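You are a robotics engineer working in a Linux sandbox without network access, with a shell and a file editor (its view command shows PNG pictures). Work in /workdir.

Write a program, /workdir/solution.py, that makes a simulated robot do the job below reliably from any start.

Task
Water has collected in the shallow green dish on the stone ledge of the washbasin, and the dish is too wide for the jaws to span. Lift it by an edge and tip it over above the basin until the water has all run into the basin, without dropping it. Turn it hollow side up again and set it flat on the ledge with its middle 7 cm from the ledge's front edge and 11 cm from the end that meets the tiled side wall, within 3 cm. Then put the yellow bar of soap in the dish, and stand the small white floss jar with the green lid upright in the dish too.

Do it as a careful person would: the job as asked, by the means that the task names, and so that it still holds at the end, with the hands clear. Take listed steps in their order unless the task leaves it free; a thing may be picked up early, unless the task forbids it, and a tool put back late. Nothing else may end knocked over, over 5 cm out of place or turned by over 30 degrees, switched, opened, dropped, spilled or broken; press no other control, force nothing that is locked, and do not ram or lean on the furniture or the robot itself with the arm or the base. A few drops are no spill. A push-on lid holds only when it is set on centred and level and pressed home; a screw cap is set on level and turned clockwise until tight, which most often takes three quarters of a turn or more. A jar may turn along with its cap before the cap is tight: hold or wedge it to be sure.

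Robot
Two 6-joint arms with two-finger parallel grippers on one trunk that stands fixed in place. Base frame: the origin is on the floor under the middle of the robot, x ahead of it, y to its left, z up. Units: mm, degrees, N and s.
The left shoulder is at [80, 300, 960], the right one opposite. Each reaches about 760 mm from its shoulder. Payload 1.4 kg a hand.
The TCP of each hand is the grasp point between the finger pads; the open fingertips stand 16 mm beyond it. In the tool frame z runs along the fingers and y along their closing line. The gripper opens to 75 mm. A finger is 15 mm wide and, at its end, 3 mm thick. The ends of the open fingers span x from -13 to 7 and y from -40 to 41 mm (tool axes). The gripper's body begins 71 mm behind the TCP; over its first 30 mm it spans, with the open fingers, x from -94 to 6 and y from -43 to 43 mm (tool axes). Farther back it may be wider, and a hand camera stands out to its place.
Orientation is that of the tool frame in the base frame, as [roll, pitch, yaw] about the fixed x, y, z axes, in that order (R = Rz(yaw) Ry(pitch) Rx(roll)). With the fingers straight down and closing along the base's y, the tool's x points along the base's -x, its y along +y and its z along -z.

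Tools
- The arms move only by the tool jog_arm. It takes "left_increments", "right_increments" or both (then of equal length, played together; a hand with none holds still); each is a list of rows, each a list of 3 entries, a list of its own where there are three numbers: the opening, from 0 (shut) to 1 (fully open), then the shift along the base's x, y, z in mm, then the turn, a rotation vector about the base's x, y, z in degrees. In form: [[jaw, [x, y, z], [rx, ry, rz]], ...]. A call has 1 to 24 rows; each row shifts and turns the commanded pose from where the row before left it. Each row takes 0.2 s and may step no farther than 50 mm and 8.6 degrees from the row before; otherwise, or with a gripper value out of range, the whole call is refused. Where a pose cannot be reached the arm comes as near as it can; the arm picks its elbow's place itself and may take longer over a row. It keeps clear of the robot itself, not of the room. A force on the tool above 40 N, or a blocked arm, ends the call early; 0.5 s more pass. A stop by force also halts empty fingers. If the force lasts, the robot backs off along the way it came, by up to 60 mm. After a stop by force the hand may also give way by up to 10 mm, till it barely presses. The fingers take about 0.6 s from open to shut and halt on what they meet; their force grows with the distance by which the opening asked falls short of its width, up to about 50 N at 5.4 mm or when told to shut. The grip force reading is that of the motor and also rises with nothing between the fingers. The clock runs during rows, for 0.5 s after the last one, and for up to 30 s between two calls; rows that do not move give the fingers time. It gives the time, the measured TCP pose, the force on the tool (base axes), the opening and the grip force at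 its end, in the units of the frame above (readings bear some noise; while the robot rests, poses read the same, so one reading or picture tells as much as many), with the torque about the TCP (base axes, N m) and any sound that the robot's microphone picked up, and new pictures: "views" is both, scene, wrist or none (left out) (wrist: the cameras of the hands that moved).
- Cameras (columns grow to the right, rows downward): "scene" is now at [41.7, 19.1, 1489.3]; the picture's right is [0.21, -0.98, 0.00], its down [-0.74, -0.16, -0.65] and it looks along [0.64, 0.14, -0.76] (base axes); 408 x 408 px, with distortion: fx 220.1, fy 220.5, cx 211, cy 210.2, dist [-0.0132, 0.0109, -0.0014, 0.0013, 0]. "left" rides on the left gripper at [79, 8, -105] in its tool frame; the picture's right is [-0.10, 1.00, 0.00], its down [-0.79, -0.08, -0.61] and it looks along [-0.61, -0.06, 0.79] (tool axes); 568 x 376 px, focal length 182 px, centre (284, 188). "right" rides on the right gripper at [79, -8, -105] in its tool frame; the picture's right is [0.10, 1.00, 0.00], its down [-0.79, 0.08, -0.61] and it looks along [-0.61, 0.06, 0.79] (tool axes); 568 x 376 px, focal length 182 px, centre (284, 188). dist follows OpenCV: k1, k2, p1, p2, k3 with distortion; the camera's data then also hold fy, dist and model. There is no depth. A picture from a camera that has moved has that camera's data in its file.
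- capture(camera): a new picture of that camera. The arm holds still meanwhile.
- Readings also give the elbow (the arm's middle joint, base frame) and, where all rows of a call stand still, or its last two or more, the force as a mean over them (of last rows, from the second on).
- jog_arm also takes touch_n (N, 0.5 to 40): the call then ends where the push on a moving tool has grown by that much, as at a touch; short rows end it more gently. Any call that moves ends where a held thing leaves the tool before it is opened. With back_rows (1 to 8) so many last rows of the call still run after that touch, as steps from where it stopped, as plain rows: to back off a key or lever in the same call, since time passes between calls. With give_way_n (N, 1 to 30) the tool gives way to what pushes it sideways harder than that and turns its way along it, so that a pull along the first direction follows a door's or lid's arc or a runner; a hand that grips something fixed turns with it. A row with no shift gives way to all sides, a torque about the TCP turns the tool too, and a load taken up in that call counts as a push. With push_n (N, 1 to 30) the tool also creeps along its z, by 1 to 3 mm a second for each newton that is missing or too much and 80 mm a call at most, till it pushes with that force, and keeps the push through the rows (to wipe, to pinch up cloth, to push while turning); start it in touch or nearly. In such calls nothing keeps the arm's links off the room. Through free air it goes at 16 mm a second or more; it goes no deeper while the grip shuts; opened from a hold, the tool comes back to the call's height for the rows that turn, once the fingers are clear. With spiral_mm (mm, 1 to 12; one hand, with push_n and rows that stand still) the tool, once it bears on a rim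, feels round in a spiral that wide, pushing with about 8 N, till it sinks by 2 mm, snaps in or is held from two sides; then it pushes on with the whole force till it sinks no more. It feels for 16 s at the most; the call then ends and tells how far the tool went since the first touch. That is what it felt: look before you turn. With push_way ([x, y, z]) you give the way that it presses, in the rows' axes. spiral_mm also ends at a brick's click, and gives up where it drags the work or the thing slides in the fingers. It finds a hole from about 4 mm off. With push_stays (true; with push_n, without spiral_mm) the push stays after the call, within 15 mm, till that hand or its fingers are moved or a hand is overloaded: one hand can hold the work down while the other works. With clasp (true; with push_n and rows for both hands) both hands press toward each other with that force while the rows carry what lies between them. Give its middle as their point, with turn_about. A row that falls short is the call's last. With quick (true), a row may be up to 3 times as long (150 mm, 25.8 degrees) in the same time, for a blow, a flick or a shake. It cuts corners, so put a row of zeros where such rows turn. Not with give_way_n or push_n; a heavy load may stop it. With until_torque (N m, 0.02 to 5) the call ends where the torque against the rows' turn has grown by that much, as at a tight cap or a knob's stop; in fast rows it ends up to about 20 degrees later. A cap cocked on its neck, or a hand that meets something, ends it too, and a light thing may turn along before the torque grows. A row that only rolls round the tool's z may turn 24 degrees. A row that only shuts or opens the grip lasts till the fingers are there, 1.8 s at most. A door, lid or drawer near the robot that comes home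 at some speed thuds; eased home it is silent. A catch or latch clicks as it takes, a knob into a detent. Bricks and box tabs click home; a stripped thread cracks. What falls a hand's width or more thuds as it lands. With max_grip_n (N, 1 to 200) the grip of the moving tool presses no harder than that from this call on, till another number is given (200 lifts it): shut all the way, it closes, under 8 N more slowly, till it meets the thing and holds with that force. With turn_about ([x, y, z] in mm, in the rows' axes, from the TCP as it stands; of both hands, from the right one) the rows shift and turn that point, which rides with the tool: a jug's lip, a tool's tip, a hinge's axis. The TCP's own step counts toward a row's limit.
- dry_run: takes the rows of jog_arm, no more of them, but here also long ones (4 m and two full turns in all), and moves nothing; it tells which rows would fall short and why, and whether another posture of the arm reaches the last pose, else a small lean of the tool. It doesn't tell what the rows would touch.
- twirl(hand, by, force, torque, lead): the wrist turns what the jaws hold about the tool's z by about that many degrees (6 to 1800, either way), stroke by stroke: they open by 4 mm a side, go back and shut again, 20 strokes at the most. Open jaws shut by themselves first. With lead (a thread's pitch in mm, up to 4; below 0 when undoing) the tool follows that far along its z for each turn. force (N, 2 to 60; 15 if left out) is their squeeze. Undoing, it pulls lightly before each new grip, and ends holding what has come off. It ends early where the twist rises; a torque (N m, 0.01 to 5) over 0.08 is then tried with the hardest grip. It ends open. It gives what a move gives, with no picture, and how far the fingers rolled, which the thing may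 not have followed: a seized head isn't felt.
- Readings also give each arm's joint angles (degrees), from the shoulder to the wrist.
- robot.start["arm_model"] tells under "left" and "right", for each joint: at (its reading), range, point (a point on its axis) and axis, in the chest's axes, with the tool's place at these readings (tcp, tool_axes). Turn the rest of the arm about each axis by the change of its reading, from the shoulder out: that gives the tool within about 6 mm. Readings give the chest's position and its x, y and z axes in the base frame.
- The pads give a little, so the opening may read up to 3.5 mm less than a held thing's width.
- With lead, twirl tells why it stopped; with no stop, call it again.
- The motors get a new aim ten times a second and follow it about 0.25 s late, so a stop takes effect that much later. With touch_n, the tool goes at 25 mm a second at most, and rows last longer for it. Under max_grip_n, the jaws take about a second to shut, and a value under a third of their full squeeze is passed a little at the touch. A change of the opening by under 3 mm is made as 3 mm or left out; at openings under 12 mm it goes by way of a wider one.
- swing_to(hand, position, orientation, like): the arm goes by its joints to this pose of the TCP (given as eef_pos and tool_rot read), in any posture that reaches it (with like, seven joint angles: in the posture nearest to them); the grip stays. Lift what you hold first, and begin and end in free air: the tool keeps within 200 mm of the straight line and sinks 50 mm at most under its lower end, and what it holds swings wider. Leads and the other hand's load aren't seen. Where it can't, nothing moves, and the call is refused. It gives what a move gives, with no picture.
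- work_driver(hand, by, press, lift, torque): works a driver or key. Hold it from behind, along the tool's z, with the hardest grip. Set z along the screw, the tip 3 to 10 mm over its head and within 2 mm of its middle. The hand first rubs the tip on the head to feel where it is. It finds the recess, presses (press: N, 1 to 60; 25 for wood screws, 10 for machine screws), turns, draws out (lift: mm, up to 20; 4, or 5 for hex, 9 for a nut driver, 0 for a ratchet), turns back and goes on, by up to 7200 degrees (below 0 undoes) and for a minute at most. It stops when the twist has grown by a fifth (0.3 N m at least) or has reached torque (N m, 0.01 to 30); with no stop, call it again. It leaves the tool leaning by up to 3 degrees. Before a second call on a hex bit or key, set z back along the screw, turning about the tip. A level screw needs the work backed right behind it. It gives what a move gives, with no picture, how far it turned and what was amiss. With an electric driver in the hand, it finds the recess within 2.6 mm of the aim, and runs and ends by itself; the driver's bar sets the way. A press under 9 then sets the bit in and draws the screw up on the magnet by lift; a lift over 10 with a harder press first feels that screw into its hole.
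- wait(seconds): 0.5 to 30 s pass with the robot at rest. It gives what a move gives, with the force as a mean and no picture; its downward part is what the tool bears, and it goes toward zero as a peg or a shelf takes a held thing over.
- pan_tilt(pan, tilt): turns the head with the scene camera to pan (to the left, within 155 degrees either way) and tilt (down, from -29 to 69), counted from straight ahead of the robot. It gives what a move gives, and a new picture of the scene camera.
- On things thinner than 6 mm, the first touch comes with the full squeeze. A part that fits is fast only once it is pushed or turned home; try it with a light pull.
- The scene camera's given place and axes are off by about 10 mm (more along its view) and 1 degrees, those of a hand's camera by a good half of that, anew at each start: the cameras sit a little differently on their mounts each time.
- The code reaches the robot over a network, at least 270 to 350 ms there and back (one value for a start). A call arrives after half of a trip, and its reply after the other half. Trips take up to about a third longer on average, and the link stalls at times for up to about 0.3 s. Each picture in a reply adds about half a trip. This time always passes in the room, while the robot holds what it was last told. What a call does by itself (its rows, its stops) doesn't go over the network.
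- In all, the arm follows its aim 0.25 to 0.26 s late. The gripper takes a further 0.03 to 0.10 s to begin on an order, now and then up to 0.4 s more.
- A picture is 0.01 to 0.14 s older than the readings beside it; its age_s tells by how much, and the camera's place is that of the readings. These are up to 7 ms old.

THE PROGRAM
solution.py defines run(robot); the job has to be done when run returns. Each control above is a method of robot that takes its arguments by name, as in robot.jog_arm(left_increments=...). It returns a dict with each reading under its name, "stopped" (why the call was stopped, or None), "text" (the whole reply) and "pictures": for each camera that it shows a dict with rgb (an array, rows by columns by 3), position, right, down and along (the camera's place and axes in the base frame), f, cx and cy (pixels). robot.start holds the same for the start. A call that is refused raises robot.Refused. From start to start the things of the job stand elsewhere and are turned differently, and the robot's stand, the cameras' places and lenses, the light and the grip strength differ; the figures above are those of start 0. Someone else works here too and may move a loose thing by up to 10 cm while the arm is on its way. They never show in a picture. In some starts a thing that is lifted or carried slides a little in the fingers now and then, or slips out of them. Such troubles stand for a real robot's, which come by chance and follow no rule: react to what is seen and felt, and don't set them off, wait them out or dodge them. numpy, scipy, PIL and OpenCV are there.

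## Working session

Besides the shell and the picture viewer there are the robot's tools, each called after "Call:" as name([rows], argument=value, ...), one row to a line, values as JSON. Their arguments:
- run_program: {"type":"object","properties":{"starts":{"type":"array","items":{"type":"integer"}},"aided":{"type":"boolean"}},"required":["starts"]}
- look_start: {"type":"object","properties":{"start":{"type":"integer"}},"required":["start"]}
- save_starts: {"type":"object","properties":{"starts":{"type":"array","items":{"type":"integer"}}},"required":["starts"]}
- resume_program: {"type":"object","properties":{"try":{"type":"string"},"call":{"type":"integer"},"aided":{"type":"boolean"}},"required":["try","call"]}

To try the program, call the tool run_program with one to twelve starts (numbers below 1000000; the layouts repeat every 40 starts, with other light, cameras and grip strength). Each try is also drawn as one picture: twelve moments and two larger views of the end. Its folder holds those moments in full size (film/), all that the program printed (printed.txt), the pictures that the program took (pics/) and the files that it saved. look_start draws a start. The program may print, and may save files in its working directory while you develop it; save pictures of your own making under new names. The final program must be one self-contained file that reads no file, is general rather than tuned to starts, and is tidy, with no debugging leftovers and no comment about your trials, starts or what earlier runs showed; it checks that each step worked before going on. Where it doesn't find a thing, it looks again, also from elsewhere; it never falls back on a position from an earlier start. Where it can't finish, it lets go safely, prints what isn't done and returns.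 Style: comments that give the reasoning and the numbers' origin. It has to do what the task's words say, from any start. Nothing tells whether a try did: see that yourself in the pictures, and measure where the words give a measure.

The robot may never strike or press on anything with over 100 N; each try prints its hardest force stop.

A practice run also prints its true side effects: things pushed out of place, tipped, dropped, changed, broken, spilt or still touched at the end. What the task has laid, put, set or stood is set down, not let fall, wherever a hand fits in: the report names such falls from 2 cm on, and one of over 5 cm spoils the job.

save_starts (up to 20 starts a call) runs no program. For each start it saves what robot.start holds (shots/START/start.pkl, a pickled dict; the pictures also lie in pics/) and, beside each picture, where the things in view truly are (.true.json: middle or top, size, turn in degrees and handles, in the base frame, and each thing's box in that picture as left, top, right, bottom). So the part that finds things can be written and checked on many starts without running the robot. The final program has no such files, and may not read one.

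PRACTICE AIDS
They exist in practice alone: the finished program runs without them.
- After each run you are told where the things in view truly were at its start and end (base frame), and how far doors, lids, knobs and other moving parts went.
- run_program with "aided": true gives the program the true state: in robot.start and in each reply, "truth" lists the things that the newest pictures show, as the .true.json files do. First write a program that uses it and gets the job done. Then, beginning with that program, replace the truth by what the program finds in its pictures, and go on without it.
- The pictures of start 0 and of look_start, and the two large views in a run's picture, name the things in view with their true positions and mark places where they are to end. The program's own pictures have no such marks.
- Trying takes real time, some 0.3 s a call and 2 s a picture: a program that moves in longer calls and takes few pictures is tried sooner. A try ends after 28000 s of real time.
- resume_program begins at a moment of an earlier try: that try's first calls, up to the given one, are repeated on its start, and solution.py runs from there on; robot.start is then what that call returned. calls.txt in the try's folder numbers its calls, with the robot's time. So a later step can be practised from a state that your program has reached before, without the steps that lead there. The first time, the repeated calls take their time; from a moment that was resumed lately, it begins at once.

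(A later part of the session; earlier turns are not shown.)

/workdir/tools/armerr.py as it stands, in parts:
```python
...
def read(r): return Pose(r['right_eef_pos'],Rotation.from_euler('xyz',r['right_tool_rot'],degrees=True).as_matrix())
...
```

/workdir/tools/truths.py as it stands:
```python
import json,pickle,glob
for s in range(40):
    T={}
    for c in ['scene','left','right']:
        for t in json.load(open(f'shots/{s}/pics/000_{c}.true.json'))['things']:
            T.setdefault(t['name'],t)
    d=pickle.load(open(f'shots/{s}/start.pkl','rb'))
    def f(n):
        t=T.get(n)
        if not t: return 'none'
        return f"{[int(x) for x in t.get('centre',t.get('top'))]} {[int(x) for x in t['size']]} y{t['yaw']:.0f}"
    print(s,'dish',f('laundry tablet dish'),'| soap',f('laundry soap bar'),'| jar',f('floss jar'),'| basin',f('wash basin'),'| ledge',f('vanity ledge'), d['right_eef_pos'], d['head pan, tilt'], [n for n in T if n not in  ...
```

```bash
cd /workdir; ls; ls dev runs; cat dev/p1_base.py; cat dev/p3_kin.py
```

```text
dev
pics
runs
shots
solution.py
start0
tools
view
dev:
p1_base.py
p2_see.py
p3_kin.py
x0.py

runs:
002_start1
004_start0
005_start10
005_start11
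005_start13
005_start2
005_start6
import itertools

import cv2
import numpy as np
from scipy.ndimage import map_coordinates
from scipy.optimize import least_squares
from scipy.spatial.transform import Rotation

X, Y, Z = np.eye(3)


def turn(vector):
    """Rotation matrix of a rotation vector in degrees."""
    return Rotation.from_rotvec(vector, degrees=True).as_matrix()


def turn_vector(matrix):
    return Rotation.from_matrix(matrix).as_rotvec(degrees=True)


def unit(v):
    return v / (np.linalg.norm(v, axis=-1, keepdims=True) + 1e-12)


def angle_between(a, b):
    return float(np.degrees(np.arccos(np.clip(unit(a) @ unit(b), -1, 1))))


class Pose:
    """A rigid frame: origin p and axes R (as columns)."""

    def __init__(self, p=(0, 0, 0), R=None):
        self.p = np.array(p, float)
        self.R = np.eye(3) if R is None else np.array(R, float)

    def __matmul__(self, other):
        return Pose(self.p + self.R @ other.p, self.R @ other.R)

    def __call__(self, points):
        return np.asarray(points, float) @ self.R.T + self.p

    def inverse(self):
        return Pose(-self.R.T @ self.p, self.R.T)

    def moved(self, shift=(0, 0, 0), rotation=(0, 0, 0)):
        """Shifted, and turned about its own origin, along the outer frame's axes."""
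        return Pose(self.p + shift, turn(rotation) @ self.R)

    def toward(self, other, share):
        return self.moved((other.p - self.p) * share, turn_vector(other.R @ self.R.T) * share)

    @property
    def yaw(self):
        return float(np.degrees(np.arctan2(-self.R[0, 1], self.R[1, 1])))

    @property
    def lean(self):
        return angle_between(self.R[:, 2], Z)


class Linkage:
    """The right arm's geometry, taken from the robot's own arm model.

    Joints: swing, shoulder, elbow, wrist pitch, wrist yaw, roll. The middle three
    turn in one vertical plane, which makes the inverse a closed formula.
    """

    USED = [0, 1, 3, 4, 5, 6]  # the readings list a seventh joint that this arm lacks

    def __init__(self, start):
        model = start["arm_model"]["right"]
        chest = Pose(start["chest position"], np.array(start["chest axes"]).T)
        self.at = np.array(model["at"])[self.USED]
        self.range = np.array(model["range"])[self.USED]
        self.points = chest(np.array(model["point"])[self.USED])
        self.axes = unit(np.array(model["axis"])[self.USED] @ chest.R.T)
        self.tool = chest @ Pose(model["tcp"], Rotation.from_matrix(np.array(model["tool_axes"]).T).as_matrix())
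        hub, shoulder, elbow, wrist, yaw, roll = self.points
        self.upper, self.fore = np.linalg.norm(elbow - shoulder), np.linalg.norm(wrist - elbow)
        self.offset = np.linalg.norm((shoulder - hub)[:2])
        cross = roll + self.axes[5] * ((yaw - roll) @ self.axes[5])  # where the last two axes meet
        self.cross, self.link = self.tool.inverse()(cross), np.linalg.norm(cross - wrist)
        self.zero = 0
        self.zero = self.at - self.solve(self.tool)[0]

    def solve(self, pose):
        """Joint angles for a tool pose, the reach to spare (mm) and points along the arm."""
        hub, cross, z = self.points[0], pose(self.cross), pose.R[:, 2]
        out = unit((cross - hub) * [1, 1, 0])
        side = np.cross(Z, out)
        link = unit(z - side * (z @ side))
        shoulder = np.r_[hub[:2], self.points[1, 2]] + self.offset * out
        wrist = cross - self.link * link
        span = np.linalg.norm(wrist - shoulder)
        a, b = self.upper, self.fore
        chord = np.arctan2((wrist - shoulder) @ out, (wrist - shoulder)[2])
        upper = chord - np.arccos(np.clip((a * a + span ** 2 - b * b) / (2 * a * span), -1, 1))
        fore = chord + np.arccos(np.clip((b * b + span ** 2 - a * a) / (2 * b * span), -1, 1))
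        pitch = np.arctan2(link @ out, link[2]) % (2 * np.pi)
        under = np.cross(side, link)
        angles = np.degrees([np.arctan2(out[1], out[0]), upper, fore - upper, pitch - fore, -np.arcsin(z @ side),
                             np.arctan2(-pose.R[:, 1] @ under, pose.R[:, 0] @ under) * -1])
        elbow = shoulder + a * (np.sin(upper) * out + np.cos(upper) * Z)
        return angles + self.zero, a + b - span, (elbow, wrist, cross)

    def forward(self, angles):
        frame = Pose()
        for axis, point, change in zip(self.axes, self.points, angles - self.at):
            R = turn(axis * change)
            frame = frame @ Pose(point - R @ point, R)
        return frame @ self.tool

    def jacobian(self, angles):
        """Shift (mm) and turn (degrees) of the tool per degree of each joint."""
        here = self.forward(angles)
        there = [self.forward(angles + 0.01 * step) for step in np.eye(6)]
        return np.array([np.r_[t.p - here.p, turn_vector(t.R @ here.R.T)] for t in there]).T / 0.01
```

```bash
cd /workdir; cat dev/p2_see.py
```

```text
def rounded_box(half_x, half_y, corner, rings):
    """Points on a box with round corners; rings are (height, inset) pairs."""
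    points = []
    for (z, inset), quarter in itertools.product(rings, range(4)):
        a = np.radians(quarter * 90 + np.linspace(0, 90, 7))
        middle = np.array([half_x - corner, half_y - corner]) * np.sign([np.cos(a[3]), np.sin(a[3])])
        points.append(np.c_[middle + (corner - inset) * np.c_[np.cos(a), np.sin(a)], np.full(7, z)])
    return np.vstack(points)


# The coloured part of each thing in its own frame (origin in the middle of its foot).
SHAPE = {
    "dish": rounded_box(55, 80, 13, [(2, 1.7), (4, 0), (23.5, 0), (24.5, 1)]),
    "soap": rounded_box(39.8, 26, 11, [(0, 11), (1.5, 5.5), (5.5, 1.5), (11, 0),
                                       (15, 0), (20.5, 1.5), (24.5, 5.5), (26, 11)]),
    "jar": rounded_box(16.3, 16.3, 16.3, [(24.4, 0), (35, 0), (36, 1)]),
}
EDGE_BIAS = 0.35  # px by which blur puts a coloured outline inside the true one
# Hue range (degrees), least saturation and least brightness, after white balance.
COLOUR = {"dish": (143, 186, 0.42, 0.04), "soap": (38, 63, 0.62, 0.30), "jar": (100, 143, 0.40, 0.15)}
# Mixes of red, green and blue that fall off sharply at each thing's outline.
CONTRAST = {"dish": (-1, 0.35, 0), "soap": (0.3, 0.3, -1), "jar": (-0.7, 0.7, -0.3)}


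class View:
    """One picture as from a pinhole camera, with that camera's pose."""

    def __init__(self, picture):
        self.f = float(picture["f"])
        self.centre = np.array([picture["cx"], picture["cy"]]) - 0.5
        rgb = np.asarray(picture["rgb"])
        if "dist" in picture:
            lens = np.array([[self.f, 0, self.centre[0]], [0, picture.get("fy", self.f), self.centre[1]], [0, 0, 1]])
            ideal = np.array([[self.f, 0, self.centre[0]], [0, self.f, self.centre[1]], [0, 0, 1]])
            maps = cv2.initUndistortRectifyMap(lens, np.array(picture["dist"], float), None, ideal,
                                               rgb.shape[1::-1], cv2.CV_32FC1)
            rgb = cv2.remap(rgb, *maps, cv2.INTER_CUBIC, borderMode=cv2.BORDER_REPLICATE)
        self.rgb = cv2.GaussianBlur(rgb.astype(np.float32), (0, 0), 0.6)
        self.grey = self.rgb.mean(2)
        # The basin is white, so the bright, pale, unclipped pixels tell the colour cast.
        top = self.rgb.max(2)
        pale = (top < 250) & (self.rgb.min(2) > 0.72 * top)
        if pale.sum() > 500:
            white = np.median(self.rgb[pale & (top >= np.percentile(top[pale], 85))], axis=0)
            self.rgb *= white.mean() / white
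        self.hsv = cv2.cvtColor(self.rgb / 255, cv2.COLOR_RGB2HSV)
        axes = np.array([picture["right"], picture["down"], picture["along"]], float).T
        self.pose = Pose(picture["position"], Rotation.from_matrix(axes).as_matrix())
        self.hidden = np.zeros(self.grey.shape, np.uint8)

    def project(self, points, pose=None):
        pose = pose or self.pose
        local = (points - pose.p) @ pose.R
        return local[..., :2] / np.maximum(local[..., 2:], 5) * self.f + self.centre

    def rays(self, pixels):
        flat = (np.atleast_2d(pixels) - self.centre) / self.f
        return unit(np.c_[flat, np.ones(len(flat))]) @ self.pose.R.T

    def on_level(self, pixels, z):
        rays = self.rays(pixels)
        return self.pose.p + rays * ((z - self.pose.p[2]) / np.minimum(rays[:, 2:], -0.02))

    def clear_at(self, pixels):
        """Which pixels lie inside the picture and off the robot's own hand."""
        return sample(1 - self.hidden.astype(np.float32), pixels, "constant") > 0.99

    def mask(self, name):
        low, high, saturation, brightness = COLOUR[name]
        h, s, v = cv2.split(self.hsv)
        return ((h > low) & (h < high) & (s > saturation) & (v > brightness)).astype(np.uint8)


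def sample(image, pixels, outside="nearest"):
    return map_coordinates(image, [pixels[..., 1], pixels[..., 0]], order=1, mode=outside)


def steepest_rise(image, pixels, normals, reach):
    """Along each normal, where the image rises most steeply (sub-pixel), and by how much."""
    steps = np.arange(-reach - 1.5, reach + 1.51, 0.5)
    profile = sample(image, pixels[:, None] + normals[:, None] * steps[:, None])
    rise, steps = profile[:, 4:] - profile[:, :-4], steps[2:-2]
    k = np.argmax(rise * np.exp(-0.5 * (steps / reach) ** 2), axis=1).clip(1, len(steps) - 2)
    a, b, c = (rise[np.arange(len(k)), k + d] for d in (-1, 0, 1))
    offset = steps[k] + 0.5 * np.clip((a - c) / np.minimum(2 * (a - 2 * b + c), -1e-6), -1, 1)
    return pixels + normals * offset[:, None], b


def hull_sides(pixels):
    """Corners and outward normals of the convex hull of picture points."""
    corners = pixels[cv2.convexHull(pixels.astype(np.float32), returnPoints=False)[:, 0]]
    along = unit(np.roll(corners, -1, axis=0) - corners)
    return corners, np.c_[along[:, 1], -along[:, 0]]


def beyond_hull(points, pixels):
    """Signed distance (px) by which each point lies outside the hull of the pixels."""
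    corners, normals = hull_sides(pixels)
    return (points @ normals.T - (corners * normals).sum(1)).max(1)


def outline(view, name, blob):
    """Sub-pixel points of a coloured blob's true outline.

    All three things are convex, so dents in the blob, and stretches along the
    hand or the picture's border, belong to something in front and are left out.
    """
    contours = cv2.findContours(blob, cv2.RETR_EXTERNAL, cv2.CHAIN_APPROX_NONE)[0]
    points = np.vstack(contours)[:, 0].astype(float)
    corners, normals = hull_sides(points)
    outside = points @ normals.T - (corners * normals).sum(1)
    normals = normals[outside.argmax(1)]
    keep = (outside.max(1) > -2) & view.clear_at(points + 3 * normals) & view.clear_at(points)
    step = max(1, keep.sum() // 120)
    points, normals = points[keep][::step], normals[keep][::step]
    if len(points) < 6:
        return np.zeros((0, 2))
    points, rise = steepest_rise(-view.rgb @ CONTRAST[name], points + 0.5 * normals, normals, 2)
    return points[rise > 0.3 * np.median(rise)]


def trace(view, name, pose, reach=2.5):
    """Outline points found along a thing's expected outline, and the share of it that they cover."""
    corners, normals = hull_sides(view.project(pose(SHAPE[name])))
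    sides = np.roll(corners, -1, axis=0) - corners
    run = np.r_[0, np.cumsum(np.linalg.norm(sides, axis=1))]
    at = np.linspace(0, run[-1], int(np.clip(run[-1] / 1.5, 16, 160)), endpoint=False)
    k = np.searchsorted(run, at, side="right") - 1
    points, normals = corners[k] + unit(sides[k]) * (at - run[k])[:, None], normals[k]
    points, rise = steepest_rise(-view.rgb @ CONTRAST[name], points, normals, reach)
    own = sample(cv2.dilate(view.mask(name), np.ones((3, 3))).astype(np.float32), points - 2 * normals) > 0.5
    keep = own & (rise > 6) & view.clear_at(points + 3 * normals) & view.clear_at(points)
    return (points + EDGE_BIAS * normals)[keep], keep.mean()


def straight_lines(view):
    """Ends of the straight edges in a picture, and their lengths (px)."""
    detector = cv2.createLineSegmentDetector(cv2.LSD_REFINE_STD, 1.0, 0.6, 1.2)
    found = detector.detect(cv2.GaussianBlur(view.grey, (0, 0), 0.55).astype(np.uint8))[0]
    ends = np.zeros((0, 2, 2)) if found is None else found.reshape(-1, 2, 2).astype(float)
    lengths = np.linalg.norm(ends[:, 0] - ends[:, 1], axis=1)
    keep = (lengths > 14) & view.clear_at(ends.mean(1))
    return ends[keep], lengths[keep]


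def square_up(view, doubt):
    """The turn that makes the picture's lines run along the room's three axes.

    Tiles, mirror, shelf and basin are all square to the room, so their edges give
    a camera's true attitude. Returns the rotation vector and its information matrix.
    """
    ends, lengths = straight_lines(view)
    a, b = view.rays(ends[:, 0]), view.rays(ends[:, 1])
    planes, middles = unit(np.cross(a, b)), unit(a + b)
    noise = np.hypot(0.25, 86 / lengths ** 1.5)  # degrees; a short line's direction is less sure
    rows = np.arange(len(ends))

    def misfit(vector):
        R = turn(vector)
        n, spread = planes @ R.T, np.sqrt(1.000001 - (middles @ R.T) ** 2)
        axis = np.argmin(np.abs(n / spread), axis=1)
        spread = spread[rows, axis]
        return np.degrees(n[rows, axis] / spread), np.cross(n, np.eye(3)[axis]) / spread[:, None], spread > 0.3

    results = []
    # Several first guesses, because stray lines make shallow false minima.
    for vector in np.vstack([np.zeros(3), 0.7 * doubt * np.eye(3), -0.7 * doubt * np.eye(3)]):
        for width in np.geomspace(max(doubt, 0.6), 0.4, 10):
            error, slope, useful = misfit(vector)
            weight = useful / noise ** 2 / (1 + error ** 2 / (width ** 2 + (14 / lengths) ** 2)) ** 2
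            information = slope.T @ (slope * weight[:, None])
            vector = vector - np.linalg.solve(information + np.eye(3) / doubt ** 2,
                                              slope.T @ (weight * error) + vector / doubt ** 2)
        error, _, useful = misfit(vector)
        support = (useful * lengths * np.exp(-0.5 * (error / (0.2 + noise)) ** 2)).sum()
        results.append((support, vector, information))
    return max(results, key=lambda r: r[0])[1:]


# Outline of the open fingers as the hand camera sees it (tool frame), each from the
# far edge of the pad, over the tip and down the back to the finger's root.
FINGERS = np.array([
    [[-37.4, -39.1, -22.2], [-6.8, -37.9, 14.1], [4.2, -38.1, 15.0], [6.1, -40.2, 15.4],
     [6.4, -44.9, -12.5], [6.5, -60.8, -51.0], [4.2, -62.5, -69.9], [-34.2, -63.1, -69.7]],
    [[-46.7, 39.2, -33.7], [-7.0, 37.4, 14.2], [4.2, 37.7, 15.1], [5.9, 39.9, 15.3],
     [6.3, 44.6, -12.6], [6.3, 62.3, -53.7], [6.5, 62.5, -62.4], [-37.3, 61.9, -62.8]]])
JAW_SPAN = 75.0
# The right hand camera's nominal place on the tool.
MOUNT = Pose([79.1, -7.8, -105.3], Rotation.from_matrix(
    [[0.0976, -0.787, -0.6092], [0.9952, 0.0771, 0.0598], [0, -0.6122, 0.7907]]).as_matrix())


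def fingers_at(opening):
    return FINGERS + np.array([-1, 1])[:, None, None] * Y * (opening - JAW_SPAN) / 2


def find_mount(views):
    """Where the hand camera truly sits, from the open fingers' outline.

    The fingers stay put and dark while the background changes, so the brightest
    value of each pixel over a few pictures shows them cleanly. Returns the mount
    and the median misfit (px).
    """
    view, grey = views[0], np.max([v.grey for v in views], axis=0)
    sides = [(f, k, t) for f in (0, 1) for k, n in enumerate((14, 2, 1, 4, 12, 5, 8)) for t in (np.arange(n) + .5) / n]
    finger, k, t = (np.array(column) for column in zip(*sides))
    along = FINGERS[finger, k + 1] - FINGERS[finger, k]
    points = FINGERS[finger, k] + along * t[:, None]
    tangent = unit(view.project(points + 0.01 * along, MOUNT) - view.project(points, MOUNT))
    normals = np.c_[tangent[:, 1], -tangent[:, 0]] * (2 * finger[:, None] - 1)
    shifts = np.array(list(itertools.product(np.arange(-18, 19, 2.0), repeat=3)))
    pixels = view.project(points - shifts[:, None], MOUNT)
    soft = cv2.GaussianBlur(np.log(np.clip(grey, 45, 150)), (0, 0), 1.5)
    score = (sample(soft, pixels + 3 * normals) - sample(soft, pixels - 3 * normals)).sum(1)
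    x = np.r_[shifts[score.argmax()], 0, 0, 0]
    for reach in (5, 3, 2, 2):
        edge, rise = steepest_rise(grey, view.project(points, MOUNT.moved(x[:3], x[3:])), normals, reach)

        def misfit(x):
            return ((view.project(points, MOUNT.moved(x[:3], x[3:])) - edge) * normals).sum(1)[rise > 12]
        x = least_squares(lambda x: np.r_[misfit(x) / 0.4, x[:3] / 5, x[3:] / 0.3], x, loss="soft_l1").x
    return MOUNT.moved(x[:3], x[3:]), float(np.median(np.abs(misfit(x))))


def hide_hand(view, mount, opening):
    """Marks the pixels that the fingers and the gripper's body cover."""
    body = np.array(list(itertools.product((-94, 6), (-44, 44), (-60, -100))), float)
    for points in (*fingers_at(opening), body):
        pixels = view.project(points, mount)
        corners = cv2.convexHull(np.round(pixels).astype(np.int32)) if points is body else np.round(pixels)
        cv2.fillPoly(view.hidden, [corners.astype(np.int32)], 1)
    view.hidden = cv2.dilate(view.hidden, np.ones((5, 5), np.uint8))
```

```bash
cd /workdir; cat dev/x0.py; cat solution.py; for f in common.py mont.py armerr.py lag.py; do echo "#### $f"; cat $f 2>/dev/null || cat dev/$f 2>/dev/null || cat tools/$f; done
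```

```text
import numpy as np, pickle, cv2
from scipy.spatial.transform import Rotation as Rot
np.set_printoptions(precision=1,suppress=True,linewidth=160)
def tool(tilt,yaw=0,roll=0):
    return (Rot.from_euler('z',yaw,degrees=True)*Rot.from_euler('x',roll,degrees=True)*Rot.from_euler('y',180-tilt,degrees=True)).as_matrix()
class A:
    def __init__(s,robot):
        s.r=robot; s.last=robot.start; s.log=[('start',None,robot.start)]
        s.cmd={h:s.pose(h) for h in('left','right')}; s.jaw={'left':1.,'right':1.}
    def pose(s,h): return np.array(s.last[h+'_eef_pos']),Rot.from_euler('xyz',s.last[h+'_tool_rot'],degrees=True).as_matrix()
    def call(s,n,**k):
        r=getattr(s.r,n)(**k); s.log.append((n,k,r))
        if 'right_eef_pos' in r: s.last=r
        return r
    def go(s,h,p,R,jaw=None,step=30,views='wrist',**k):
        p0,R0=s.cmd[h]; p=np.array(p,float)
        if jaw is not None: s.jaw[h]=jaw
        rv=Rot.from_matrix(R@R0.T).as_rotvec(degrees=True)
        n=int(max(1,np.ceil(max(np.linalg.norm(p-p0)/step,np.linalg.norm(rv)/6))))
        rows=[[s.jaw[h],list((p-p0)/n),list(rv/n)]]*n+[[s.jaw[h],[0,0,0],[0,0,0]]]*3
        while rows:
            r=s.call('jog_arm',**{h+'_increments':rows[:24]},views=views if len(rows)<=24 else 'none',**k); rows=rows[24:]
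        s.cmd[h]=(p,R); pm,Rm=s.pose(h)
        print(len(s.log)-1,h,'t',r['time_s'],'cmd',p,'err',pm-p,Rot.from_matrix(Rm@R.T).as_rotvec(degrees=True),'F',r[h+'_contact_force'],'q',r[h+'_joint angles'],r[h+'_gripper_width'],r['stopped'])
        return r
    def save(s): pickle.dump(s.log,open('log.pkl','wb'))
import numpy as np, pickle, cv2
from scipy.spatial.transform import Rotation as Rot
np.set_printoptions(precision=1,suppress=True,linewidth=160)
def tool(tilt,yaw=0,roll=0):
    return (Rot.from_euler('z',yaw,degrees=True)*Rot.from_euler('x',roll,degrees=True)*Rot.from_euler('y',180-tilt,degrees=True)).as_matrix()
class A:
    def __init__(s,robot):
        s.r=robot; s.last=robot.start; s.log=[('start',None,robot.start)]
        s.cmd={h:s.pose(h) for h in('left','right')}; s.jaw={'left':1.,'right':1.}
    def pose(s,h): return np.array(s.last[h+'_eef_pos']),Rot.from_euler('xyz',s.last[h+'_tool_rot'],degrees=True).as_matrix()
    def call(s,n,**k):
        r=getattr(s.r,n)(**k); s.log.append((n,k,r))
        if 'right_eef_pos' in r: s.last=r
        return r
    def go(s,h,p,R,jaw=None,step=30,views='wrist',**k):
        p0,R0=s.cmd[h]; p=np.array(p,float)
        if jaw is not None: s.jaw[h]=jaw
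        rv=Rot.from_matrix(R@R0.T).as_rotvec(degrees=True)
        n=int(max(1,np.ceil(max(np.linalg.norm(p-p0)/step,np.linalg.norm(rv)/6))))
        rows=[[s.jaw[h],list((p-p0)/n),list(rv/n)]]*n+[[s.jaw[h],[0,0,0],[0,0,0]]]*3
        while rows:
            r=s.call('jog_arm',**{h+'_increments':rows[:24]},views=views if len(rows)<=24 else 'none',**k); rows=rows[24:]
        s.cmd[h]=(p,R); pm,Rm=s.pose(h)
        print(len(s.log)-1,h,'t',r['time_s'],'cmd',p,'err',pm-p,Rot.from_matrix(Rm@R.T).as_rotvec(degrees=True),'F',r[h+'_contact_force'],'q',r[h+'_joint angles'],r[h+'_gripper_width'],r['stopped'])
        return r
    def save(s): pickle.dump(s.log,open('log.pkl','wb'))
def run(robot):
    a=A(robot)
    try:
        T={t['name']:t for t in robot.start['truth']}
        o=np.array(T['wash basin']['centre'])-[713,243,615]
        a.go('left',[300,420,950],tool(10,0),views='none')
        r=a.call('pan_tilt',pan=0,tilt=48)
        a.go('right',[370,-160,930],tool(10,10))
        for p,R in [([470,-60,930],tool(10,20)),([500,-130,900],tool(15,0)),([560,-130,900],tool(30,5)),([620,-110,860],tool(45,0)),([620,-130,830],tool(45,0)),([600,-130,820],tool(50,10)),
                    ([560,-130,860],tool(45,0,25)),([560,-130,860],tool(45,0,-25)),([560,-60,900],tool(35,25)),([620,0,890],tool(50,25)),([500,40,900],tool(35,35)),([480,140,910],tool(50,65)),([540,100,950],tool(60,30,50)),([560,100,980],tool(85,35,100)),([500,-60,930],tool(25,15))]:
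            a.go('right',np.array(p)+o,R,step=45)
        a.go('right',np.array([500,-60,930])+o,tool(25,15),jaw=0.3)
    finally: a.save()
#### common.py
import json,pickle,numpy as np,cv2
from scipy.spatial.transform import Rotation as Rot
def load(s): return pickle.load(open(f'/workdir/shots/{s}/start.pkl','rb'))
def truth(s):
    T={}
    for c in ['scene','left','right']:
        for t in json.load(open(f'/workdir/shots/{s}/pics/000_{c}.true.json'))['things']:
            T.setdefault(t['name'],t)
    return T
def K(p): return np.array([[p['f'],0,p['cx']],[0,p.get('fy',p['f']),p['cy']],[0,0,1.]])
def Rc(p): return np.array([p['right'],p['down'],p['along']],float).T
def ray(p,uv):
    n=cv2.undistortPoints(np.array(uv,float).reshape(-1,1,2),K(p),np.array(p.get('dist',[0]*5),float)).reshape(-1,2)
    return np.c_[n,np.ones(len(n))]@Rc(p).T
def hit(p,uv,v,ax=2):
    d=ray(p,uv); o=np.array(p['position'],float)
    return o+d*((v-o[ax])/d[:,ax])[:,None]
def proj(p,X):
    c=(np.array(X,float).reshape(-1,3)-p['position'])@Rc(p)
    return cv2.projectPoints(c,np.zeros(3),np.zeros(3),K(p),np.array(p.get('dist',[0]*5),float))[0].reshape(-1,2)
#### mont.py
import sys,pickle,cv2,numpy as np
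# mont.py run cam cols scale idx...
def mont(ims,cols,out='/workdir/view/a.png'):
    H=max(i.shape[0] for i in ims); W=max(i.shape[1] for i in ims)
    ims=[cv2.copyMakeBorder(i,0,H-i.shape[0],0,W-i.shape[1],0) for i in ims]
    while len(ims)%cols: ims.append(np.zeros_like(ims[0]))
    cv2.imwrite(out,np.vstack([np.hstack(ims[i:i+cols]) for i in range(0,len(ims),cols)]))
if __name__=='__main__':
    import glob
    log=pickle.load(open(glob.glob(f'/workdir/runs/{sys.argv[1]}*/log.pkl')[0],'rb')); cam=sys.argv[2]; cols=int(sys.argv[3]); sc=float(sys.argv[4])
    idx=[int(i) for i in sys.argv[5:]] or range(len(log)); ims=[]
    for i in idx:
        p=log[i][2].get('pictures',{}).get(cam)
        if p is None: continue
        im=p['rgb'][:,:,::-1]
        if cam!='scene': im=im[::-1,::-1]
        im=cv2.resize(np.ascontiguousarray(im),None,fx=sc,fy=sc,interpolation=cv2.INTER_CUBIC if sc>1 else cv2.INTER_AREA)
        cv2.putText(im,str(i),(4,18),0,.6,(0,0,255),2); ims.append(im)
    mont(ims,cols)
#### armerr.py
import sys,pickle,glob
exec(open('/workdir/dev/p1_base.py').read()+open('/workdir/dev/p2_see.py').read())
np.set_printoptions(precision=1,suppress=True,linewidth=170)
NAMES={'laundry tablet dish':'dish','laundry soap bar':'soap','floss jar':'jar'}
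def true_things(tr):
    o={}
    for t in tr:
        if t['name'] in NAMES:
            n=NAMES[t['name']]; o[n]=Pose(t['centre'][:2]+[t['foot_top_z'][0]],turn(Z*(t['yaw']-(90 if n=='dish' else 0))))
    return o
def read(r): return Pose(r['right_eef_pos'],Rotation.from_euler('xyz',r['right_tool_rot'],degrees=True).as_matrix())
def study(run):
    log=pickle.load(open(run+'/log.pkl','rb')); T=true_things(log[0][2]['truth'])
    rs=[r for n,k,r in log if 'right' in r.get('pictures',{}) and 'right_eef_pos' in r]
    vs=[View(r['pictures']['right']) for r in rs]
    mount,e=find_mount(vs[:4]); out=[]
    for r,v in zip(rs,vs):
        tool=v.pose@MOUNT.inverse(); v.pose=tool@mount; hide_hand(v,mount,r['right_gripper_width'])
        w,info=square_up(v,3.5); v.pose=v.pose.moved(rotation=w)
        obs={}
        for n in T:
            m=cv2.morphologyEx(v.mask(n),cv2.MORPH_CLOSE,np.ones((3,3))); c,lab=cv2.connectedComponents(m)
            loc=v.pose.inverse()(T[n](SHAPE[n]))
            if loc[:,2].min()<20: continue
            pm=np.zeros_like(m); cv2.fillConvexPoly(pm,cv2.convexHull(np.int32(v.project(T[n](SHAPE[n])))),1); pm=cv2.dilate(pm,np.ones((15,15)))
            ids=[i for i in range(1,c) if (lab==i).sum()>30 and pm[lab==i].mean()>.5]
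            if n!='dish' and ids: ids=[max(ids,key=lambda i:(lab==i).sum())]
            if ids:
                o=outline(v,n,np.isin(lab,ids).astype(np.uint8))
                if len(o)>15: obs[n]=o
        if len(obs)<2: continue
        L=np.linalg.cholesky(info/4+np.eye(3)*1e-3).T
        f=lambda x:np.concatenate([beyond_hull(o,v.project(T[n](SHAPE[n]),v.pose.moved(x[:3],x[3:])))/2 for n,o in obs.items()]+[L@x[3:],x[:3]/50])
        x=least_squares(f,np.zeros(6),loss='soft_l1').x; x=least_squares(f,x,loss='cauchy',f_scale=.4).x
        v.pose=v.pose.moved(x[:3],x[3:]); true=v.pose@mount.inverse()
        out.append(dict(q=np.array(r['right_joint angles']),tool=tool,true=true,obs=obs,view=v,T=T,x=x,fit={n:np.median(beyond_hull(o,v.project(T[n](SHAPE[n])))) for n,o in obs.items()},mad={n:np.median(abs(beyond_hull(o,v.project(T[n](SHAPE[n]))))) for n,o in obs.items()}))
    return out,mount,e
if __name__=='__main__':
  A={}
  for run in ['/workdir/runs/004_start0']+sorted(glob.glob('/workdir/runs/005*')):
    out,mount,e=study(run); A[run]=out; print(run,mount.p-MOUNT.p,round(e,2),{n:(round(float(np.mean([o['fit'][n] for o in out if n in o['fit']])),2),round(float(np.mean([o['mad'][n] for o in out if n in o['fit']])),2)) for n in SHAPE})
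    if run[-2:] in('t6','13'):
      for o in out:
        d=o['tool'].inverse()@o['true']; print(o['q'][[0,1,3,4,5,6]],'dp',o['true'].p-o['tool'].p,'dR',turn_vector(o['true'].R@o['tool'].R.T),'tool',d.p,turn_vector(d.R),o['x'][3:])
  pickle.dump({k:[dict(q=o['q'],tool=(o['tool'].p,o['tool'].R),true=(o['true'].p,o['true'].R),obs=o['obs'],cam=(o['view'].pose.p,o['view'].pose.R),T={n:(t.p,t.R) for n,t in o['T'].items()}) for o in v] for k,v in A.items()},open('/workdir/tools/armerr.pkl','wb'))
#### lag.py
import sys; sys.path.insert(0,'/workdir/tools')
from armerr import *
exec(open('/workdir/dev/p3_kin.py').read())
rows=[]
for run in ['004_start0','005_start13','005_start2','005_start10']:
    log=pickle.load(open(f'/workdir/runs/{run}/log.pkl','rb')); K=Linkage(log[0][2]); cmd=read(log[0][2]); E=[]
    for n,k,r in log[1:]:
        if n!='jog_arm' or 'right_increments' not in k: continue
        path=[cmd]
        for j,s,w in k['right_increments']:
            if np.any(s) or np.any(w): cmd=cmd.moved(s,w); path.append(cmd)
        if len(path)<2: continue
        q=np.array(r['right_joint angles'])[K.USED]; E.append(K.solve(read(r))[0]-q)
        Q=np.array([K.solve(p)[0] for p in path]); rows.append((run,Q[-1]-K.solve(read(r))[0],Q[-1]-Q[-2],Q[-1]-Q[0],q))
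    print(run,'ik err',np.abs(E).max(0),K.upper,K.fore,K.link,K.cross,K.offset,K.zero, np.linalg.norm(K.forward(K.solve(cmd)[0]).p-cmd.p))
import matplotlib; matplotlib.use('Agg'); import matplotlib.pyplot as plt
fig,ax=plt.subplots(2,3,figsize=(13,6))
for j in range(6):
    for run in sorted(set(r[0] for r in rows)):
        R=[r for r in rows if r[0]==run]; ax.flat[j].plot([np.clip(r[2][j]*2,-6,6) for r in R],[r[1][j] for r in R],'o',ms=4)
    ax.flat[j].grid(); ax.flat[j].set_title(f'j{j+1}: cmd-measured vs last step')
plt.tight_layout(); plt.savefig('/workdir/view/a.png',dpi=80)
```

View /workdir/start0/pics/000_scene.png

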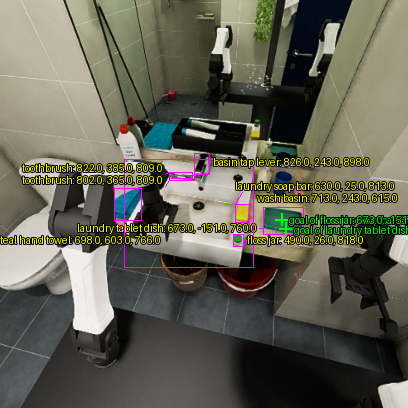

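```bash
cd /workdir; sed -i 's/pose.R\[:, 0\] @ under) \* -1\])/pose.R[:, 0] @ under)])/' dev/p3_kin.py; python - <<'E'
s=open('tools/lag.py').read()
s=s[:s.index('import matplotlib')]
s+='''
for j in range(6):
    print('joint',j+1)
    for run in sorted(set(r[0] for r in rows)):
        R=[r for r in rows if r[0]==run]
        print(' ',run[-3:],' '.join(f"{r[2][j]:+.1f}:{r[1][j]:+.2f}" for r in R))
'''
open('tools/lag.py','w').write(s)
E
cd tools; python lag.py; python truths.py 2>/dev/null | head -50
```

```text
004_start0 ik err [0.1 0.1 0.1 0.2 0.1 0.1] 264.03505449087623 252.16353820487217 74.03848487770901 [ -44.     0.1 -166.3] 20.000249998437518 [ -0.   -0.   13.8 -13.8  90.   -0. ] 0.15529079939528156
005_start13 ik err [0.1 0.1 0.2 0.2 0.1 0.1] 264.0382548041099 252.25839926551504 74.01053477245111 [ -44.     0.  -166.4] 20.000249998437518 [  0.    0.   13.8 -13.8  90.    0. ] 0.012578102014613162
005_start2 ik err [0.1 0.1 0.2 0.2 0.1 0.1] 263.9800560648475 252.15661799762475 73.98962666707831 [ -44.     0.  -166.4] 20.00024999843751 [ -0.   -0.   13.8 -13.8  90.   -0. ] 0.03538842534839583
005_start10 ik err [0.1 0.1 0.2 0.2 0.1 0.1] 264.02124914483693 252.2793887736372 73.92788786920454 [ -44.     0.  -166.4] 20.000249998437525 [ -0.    0.   13.7 -13.8  90.   -0. ] 0.012054124492798784
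joint 1
  rt0 +2.9:-0.04 +0.0:+0.03 +0.6:+0.15 +1.4:+0.32 -2.1:-0.21 +1.8:+0.23 +1.6:+0.13 -0.8:-0.21 +1.2:-0.01 +1.7:+0.02 +2.9:+0.49 -0.2:+0.07 +0.1:+0.16
  t10 +3.3:+0.07 +0.3:-0.08 -2.3:-0.15 -0.4:-0.02 +0.7:+0.07 -2.2:-0.25 -0.6:-0.24 -1.1:-0.06 +1.6:+0.13 -0.6:-0.21 +1.1:+0.34 +2.6:-0.18 +0.8:+0.10 -0.7:-0.31 +0.7:+0.06 +0.8:-0.03
  t13 +3.2:+0.18 +1.2:+0.07 -2.2:-0.34 -0.4:-0.20 +0.6:+0.34 -2.1:-0.18 -0.4:-0.21 -0.9:-0.28 +1.4:+0.18 -0.7:-0.19 +1.0:+0.25 +2.5:-0.16 +0.7:+0.13 -0.6:-0.12 +0.7:+0.07 +0.8:+0.13
  rt2 +3.3:+0.00 +1.2:+0.12 -2.2:-0.23 -0.4:-0.38 +0.6:+0.10 -2.1:-0.49 -0.4:-0.32 -0.9:-0.26 +1.4:+0.24 -0.7:-0.18 +1.0:+0.15 +2.5:+0.02 +0.7:+0.23 -0.6:-0.31 +0.7:+0.18 +0.8:+0.12
joint 2
  rt0 +2.2:+0.18 +7.3:+0.50 +0.5:-0.57 +3.2:+0.87 -3.4:-0.61 -1.5:-0.90 +0.2:-0.52 -2.2:-0.49 +5.8:+0.87 +1.4:+0.46 -5.1:-0.26 +5.1:+0.51 +0.9:+0.56
  t10 +2.3:+0.06 +10.6:+1.75 -0.6:-0.25 -0.0:-0.34 +2.8:+0.84 +1.6:+0.92 -2.0:-0.98 -2.0:-0.68 +1.7:+0.47 +1.4:+0.77 +3.3:+1.08 -1.8:-1.13 +1.0:+0.45 +0.0:-1.15 +0.9:+0.49 +0.6:+0.15
  t13 +2.3:+0.50 +12.6:+0.77 -1.4:-0.92 -0.2:-1.00 +2.8:+0.77 +0.8:+1.01 -2.3:-0.90 -2.2:-0.96 +2.0:+0.58 +1.5:+0.30 +3.7:+0.42 -1.4:-1.54 +1.2:+0.57 -0.1:-1.03 +0.9:+0.50 +1.0:+0.17
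  rt2 +2.3:+0.29 +12.6:+0.92 -1.4:-1.10 -0.2:-0.89 +2.8:+0.80 +0.8:+0.75 -2.4:-1.00 -2.2:-0.69 +2.0:+0.73 +1.5:+0.85 +3.7:+0.66 -1.4:-0.94 +1.2:+0.55 -0.1:-1.12 +0.9:+0.44 +1.0:+0.18
joint 3
  rt0 -3.6:+0.14 -12.8:-0.26 +3.6:+0.65 +0.5:+0.01 +8.3:-0.09 +4.9:+0.15 +6.8:+0.33 -4.5:-0.65 -10.1:-0.71 -1.0:-0.35 +2.0:+0.20 +1.5:+0.43 -0.0:-0.57
  t10 -4.8:-0.13 -17.5:-2.33 +2.8:-0.89 +1.5:-0.06 +0.9:+0.24 +4.6:+0.48 +7.0:+0.55 +1.9:-0.06 -1.7:+0.06 -4.4:-0.66 -2.0:-1.79 +0.8:+0.89 -0.8:-0.33 +1.2:+1.20 +0.5:+0.68 -1.0:-0.00
  t13 -4.7:-1.08 -22.2:-1.23 +4.1:-0.16 +1.8:+0.71 +0.7:-0.58 +5.8:-0.54 +7.6:+0.23 +2.3:+0.81 -2.5:+0.19 -4.5:+0.00 -3.0:+0.42 +0.2:+0.95 -1.2:-0.29 +1.4:+0.57 +0.3:+0.56 -1.7:+0.45
  rt2 -4.8:-0.21 -22.3:-0.48 +4.1:+0.62 +1.8:+0.84 +0.7:+0.27 +5.9:+0.48 +7.6:+0.32 +2.3:+0.50 -2.5:-0.44 -4.5:-0.19 -3.0:+0.13 +0.2:+0.30 -1.2:+0.06 +1.4:+0.41 +0.3:+0.77 -1.7:+0.43
joint 4
  rt0 -0.5:-0.48 +4.2:+0.24 -8.8:-0.64 -8.5:-0.18 -5.3:-0.02 -3.1:-0.20 -9.2:-0.17 +7.4:+0.31 +4.3:+0.32 -2.3:-0.29 +4.8:+0.54 -15.1:-0.81 -0.9:-0.40
  t10 +0.9:+0.23 +6.8:+1.06 -3.3:+0.40 -6.5:-0.28 -8.4:-0.56 -6.5:-0.84 -7.8:-1.08 -0.0:+0.32 +0.9:-0.42 +4.0:+0.50 -6.3:+0.81 +4.8:+0.14 -1.9:-0.02 -3.0:-0.83 -3.0:-0.65 +2.5:+0.27
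  t13 +0.9:+0.96 +9.6:+0.84 -3.8:-0.08 -6.7:-0.53 -8.0:+0.44 -7.0:+0.33 -8.3:+0.02 -0.5:-0.83 +1.9:-0.49 +3.6:+0.40 -5.7:-0.73 +4.9:-0.33 -1.8:+0.12 -3.0:-0.69 -2.8:-0.34 +3.1:+0.06
  rt2 +1.0:+0.12 +9.6:+0.35 -3.8:-0.51 -6.7:-0.76 -8.0:-0.62 -7.1:-0.64 -8.3:-0.37 -0.5:-0.56 +1.9:+0.21 +3.6:-0.07 -5.7:-0.97 +4.9:+0.54 -1.8:-0.79 -3.0:-0.14 -2.8:-0.69 +3.2:-0.14
joint 5
  rt0 +0.6:+0.32 +0.5:+0.36 +2.2:+0.27 +2.3:+0.56 -1.6:-0.46 +1.4:+0.47 +1.9:+0.27 -2.3:-0.09 -1.0:-0.32 -1.9:-0.50 +4.7:+0.86 +3.3:+0.37 +0.1:+0.30
  t10 +0.8:+0.26 -0.5:-0.25 +0.8:-0.03 +0.0:+0.19 +2.5:-0.01 -1.6:-0.37 -4.0:-0.30 -2.8:-0.16 +4.9:+0.26 -6.1:-0.18 +0.7:+0.52 -0.0:+0.07 -3.4:-0.29 +0.8:+0.26 +3.0:+0.10 +3.9:+0.10
  t13 +0.7:+0.27 -0.2:-0.18 +0.9:+0.05 +0.4:+0.04 +2.7:+0.32 -1.4:-0.24 -3.6:-0.37 -2.7:-0.28 +4.8:+0.51 -6.2:-0.18 +0.9:+0.27 -0.3:-0.24 -3.4:-0.26 +0.9:+0.25 +2.9:+0.28 +3.7:+0.22
  rt2 +0.8:+0.37 -0.2:-0.19 +0.9:+0.22 +0.4:+0.10 +2.7:+0.09 -1.4:-0.59 -3.6:-0.31 -2.7:-0.46 +4.8:+0.46 -6.2:-0.27 +0.9:+0.45 -0.3:+0.03 -3.4:-0.55 +0.9:+0.40 +2.9:+0.42 +3.7:+0.24
joint 6
  rt0 +0.8:-0.04 +0.6:+0.43 +0.6:+0.15 -0.3:-0.04 -1.4:-0.23 +1.3:+0.54 +0.2:+0.36 -1.6:-0.44 -0.8:-0.29 -1.3:-0.33 +3.6:+0.38 -6.1:-0.28 -5.7:-0.35
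  t10 +1.5:-0.02 -3.0:-0.56 +2.6:+0.29 -2.3:-0.07 +1.0:+0.30 -1.6:-0.36 -4.0:-0.29 +4.3:+0.29 -2.4:-0.62 -1.0:-0.20 +0.9:+0.35 +0.1:+0.10 -2.7:-0.29 +5.9:+0.39 +5.6:+0.35 -3.3:-0.27
  t13 +1.5:+0.29 -1.3:-0.61 +2.6:+0.05 -2.6:-0.20 +0.7:+0.34 -1.6:-0.15 -4.1:-0.28 +4.4:+0.21 -2.2:-0.61 -1.0:-0.23 +0.4:+0.49 +0.3:+0.01 -2.8:-0.16 +5.8:+0.34 +5.5:+0.56 -3.2:+0.01
  rt2 +1.5:+0.01 -1.3:-0.25 +2.6:+0.56 -2.6:-0.43 +0.7:+0.12 -1.6:-0.48 -4.1:-0.14 +4.4:+0.30 -2.2:-0.35 -1.0:-0.22 +0.4:+0.28 +0.3:+0.17 -2.8:-0.45 +5.8:+0.42 +5.5:+0.29 -3.2:-0.29
```

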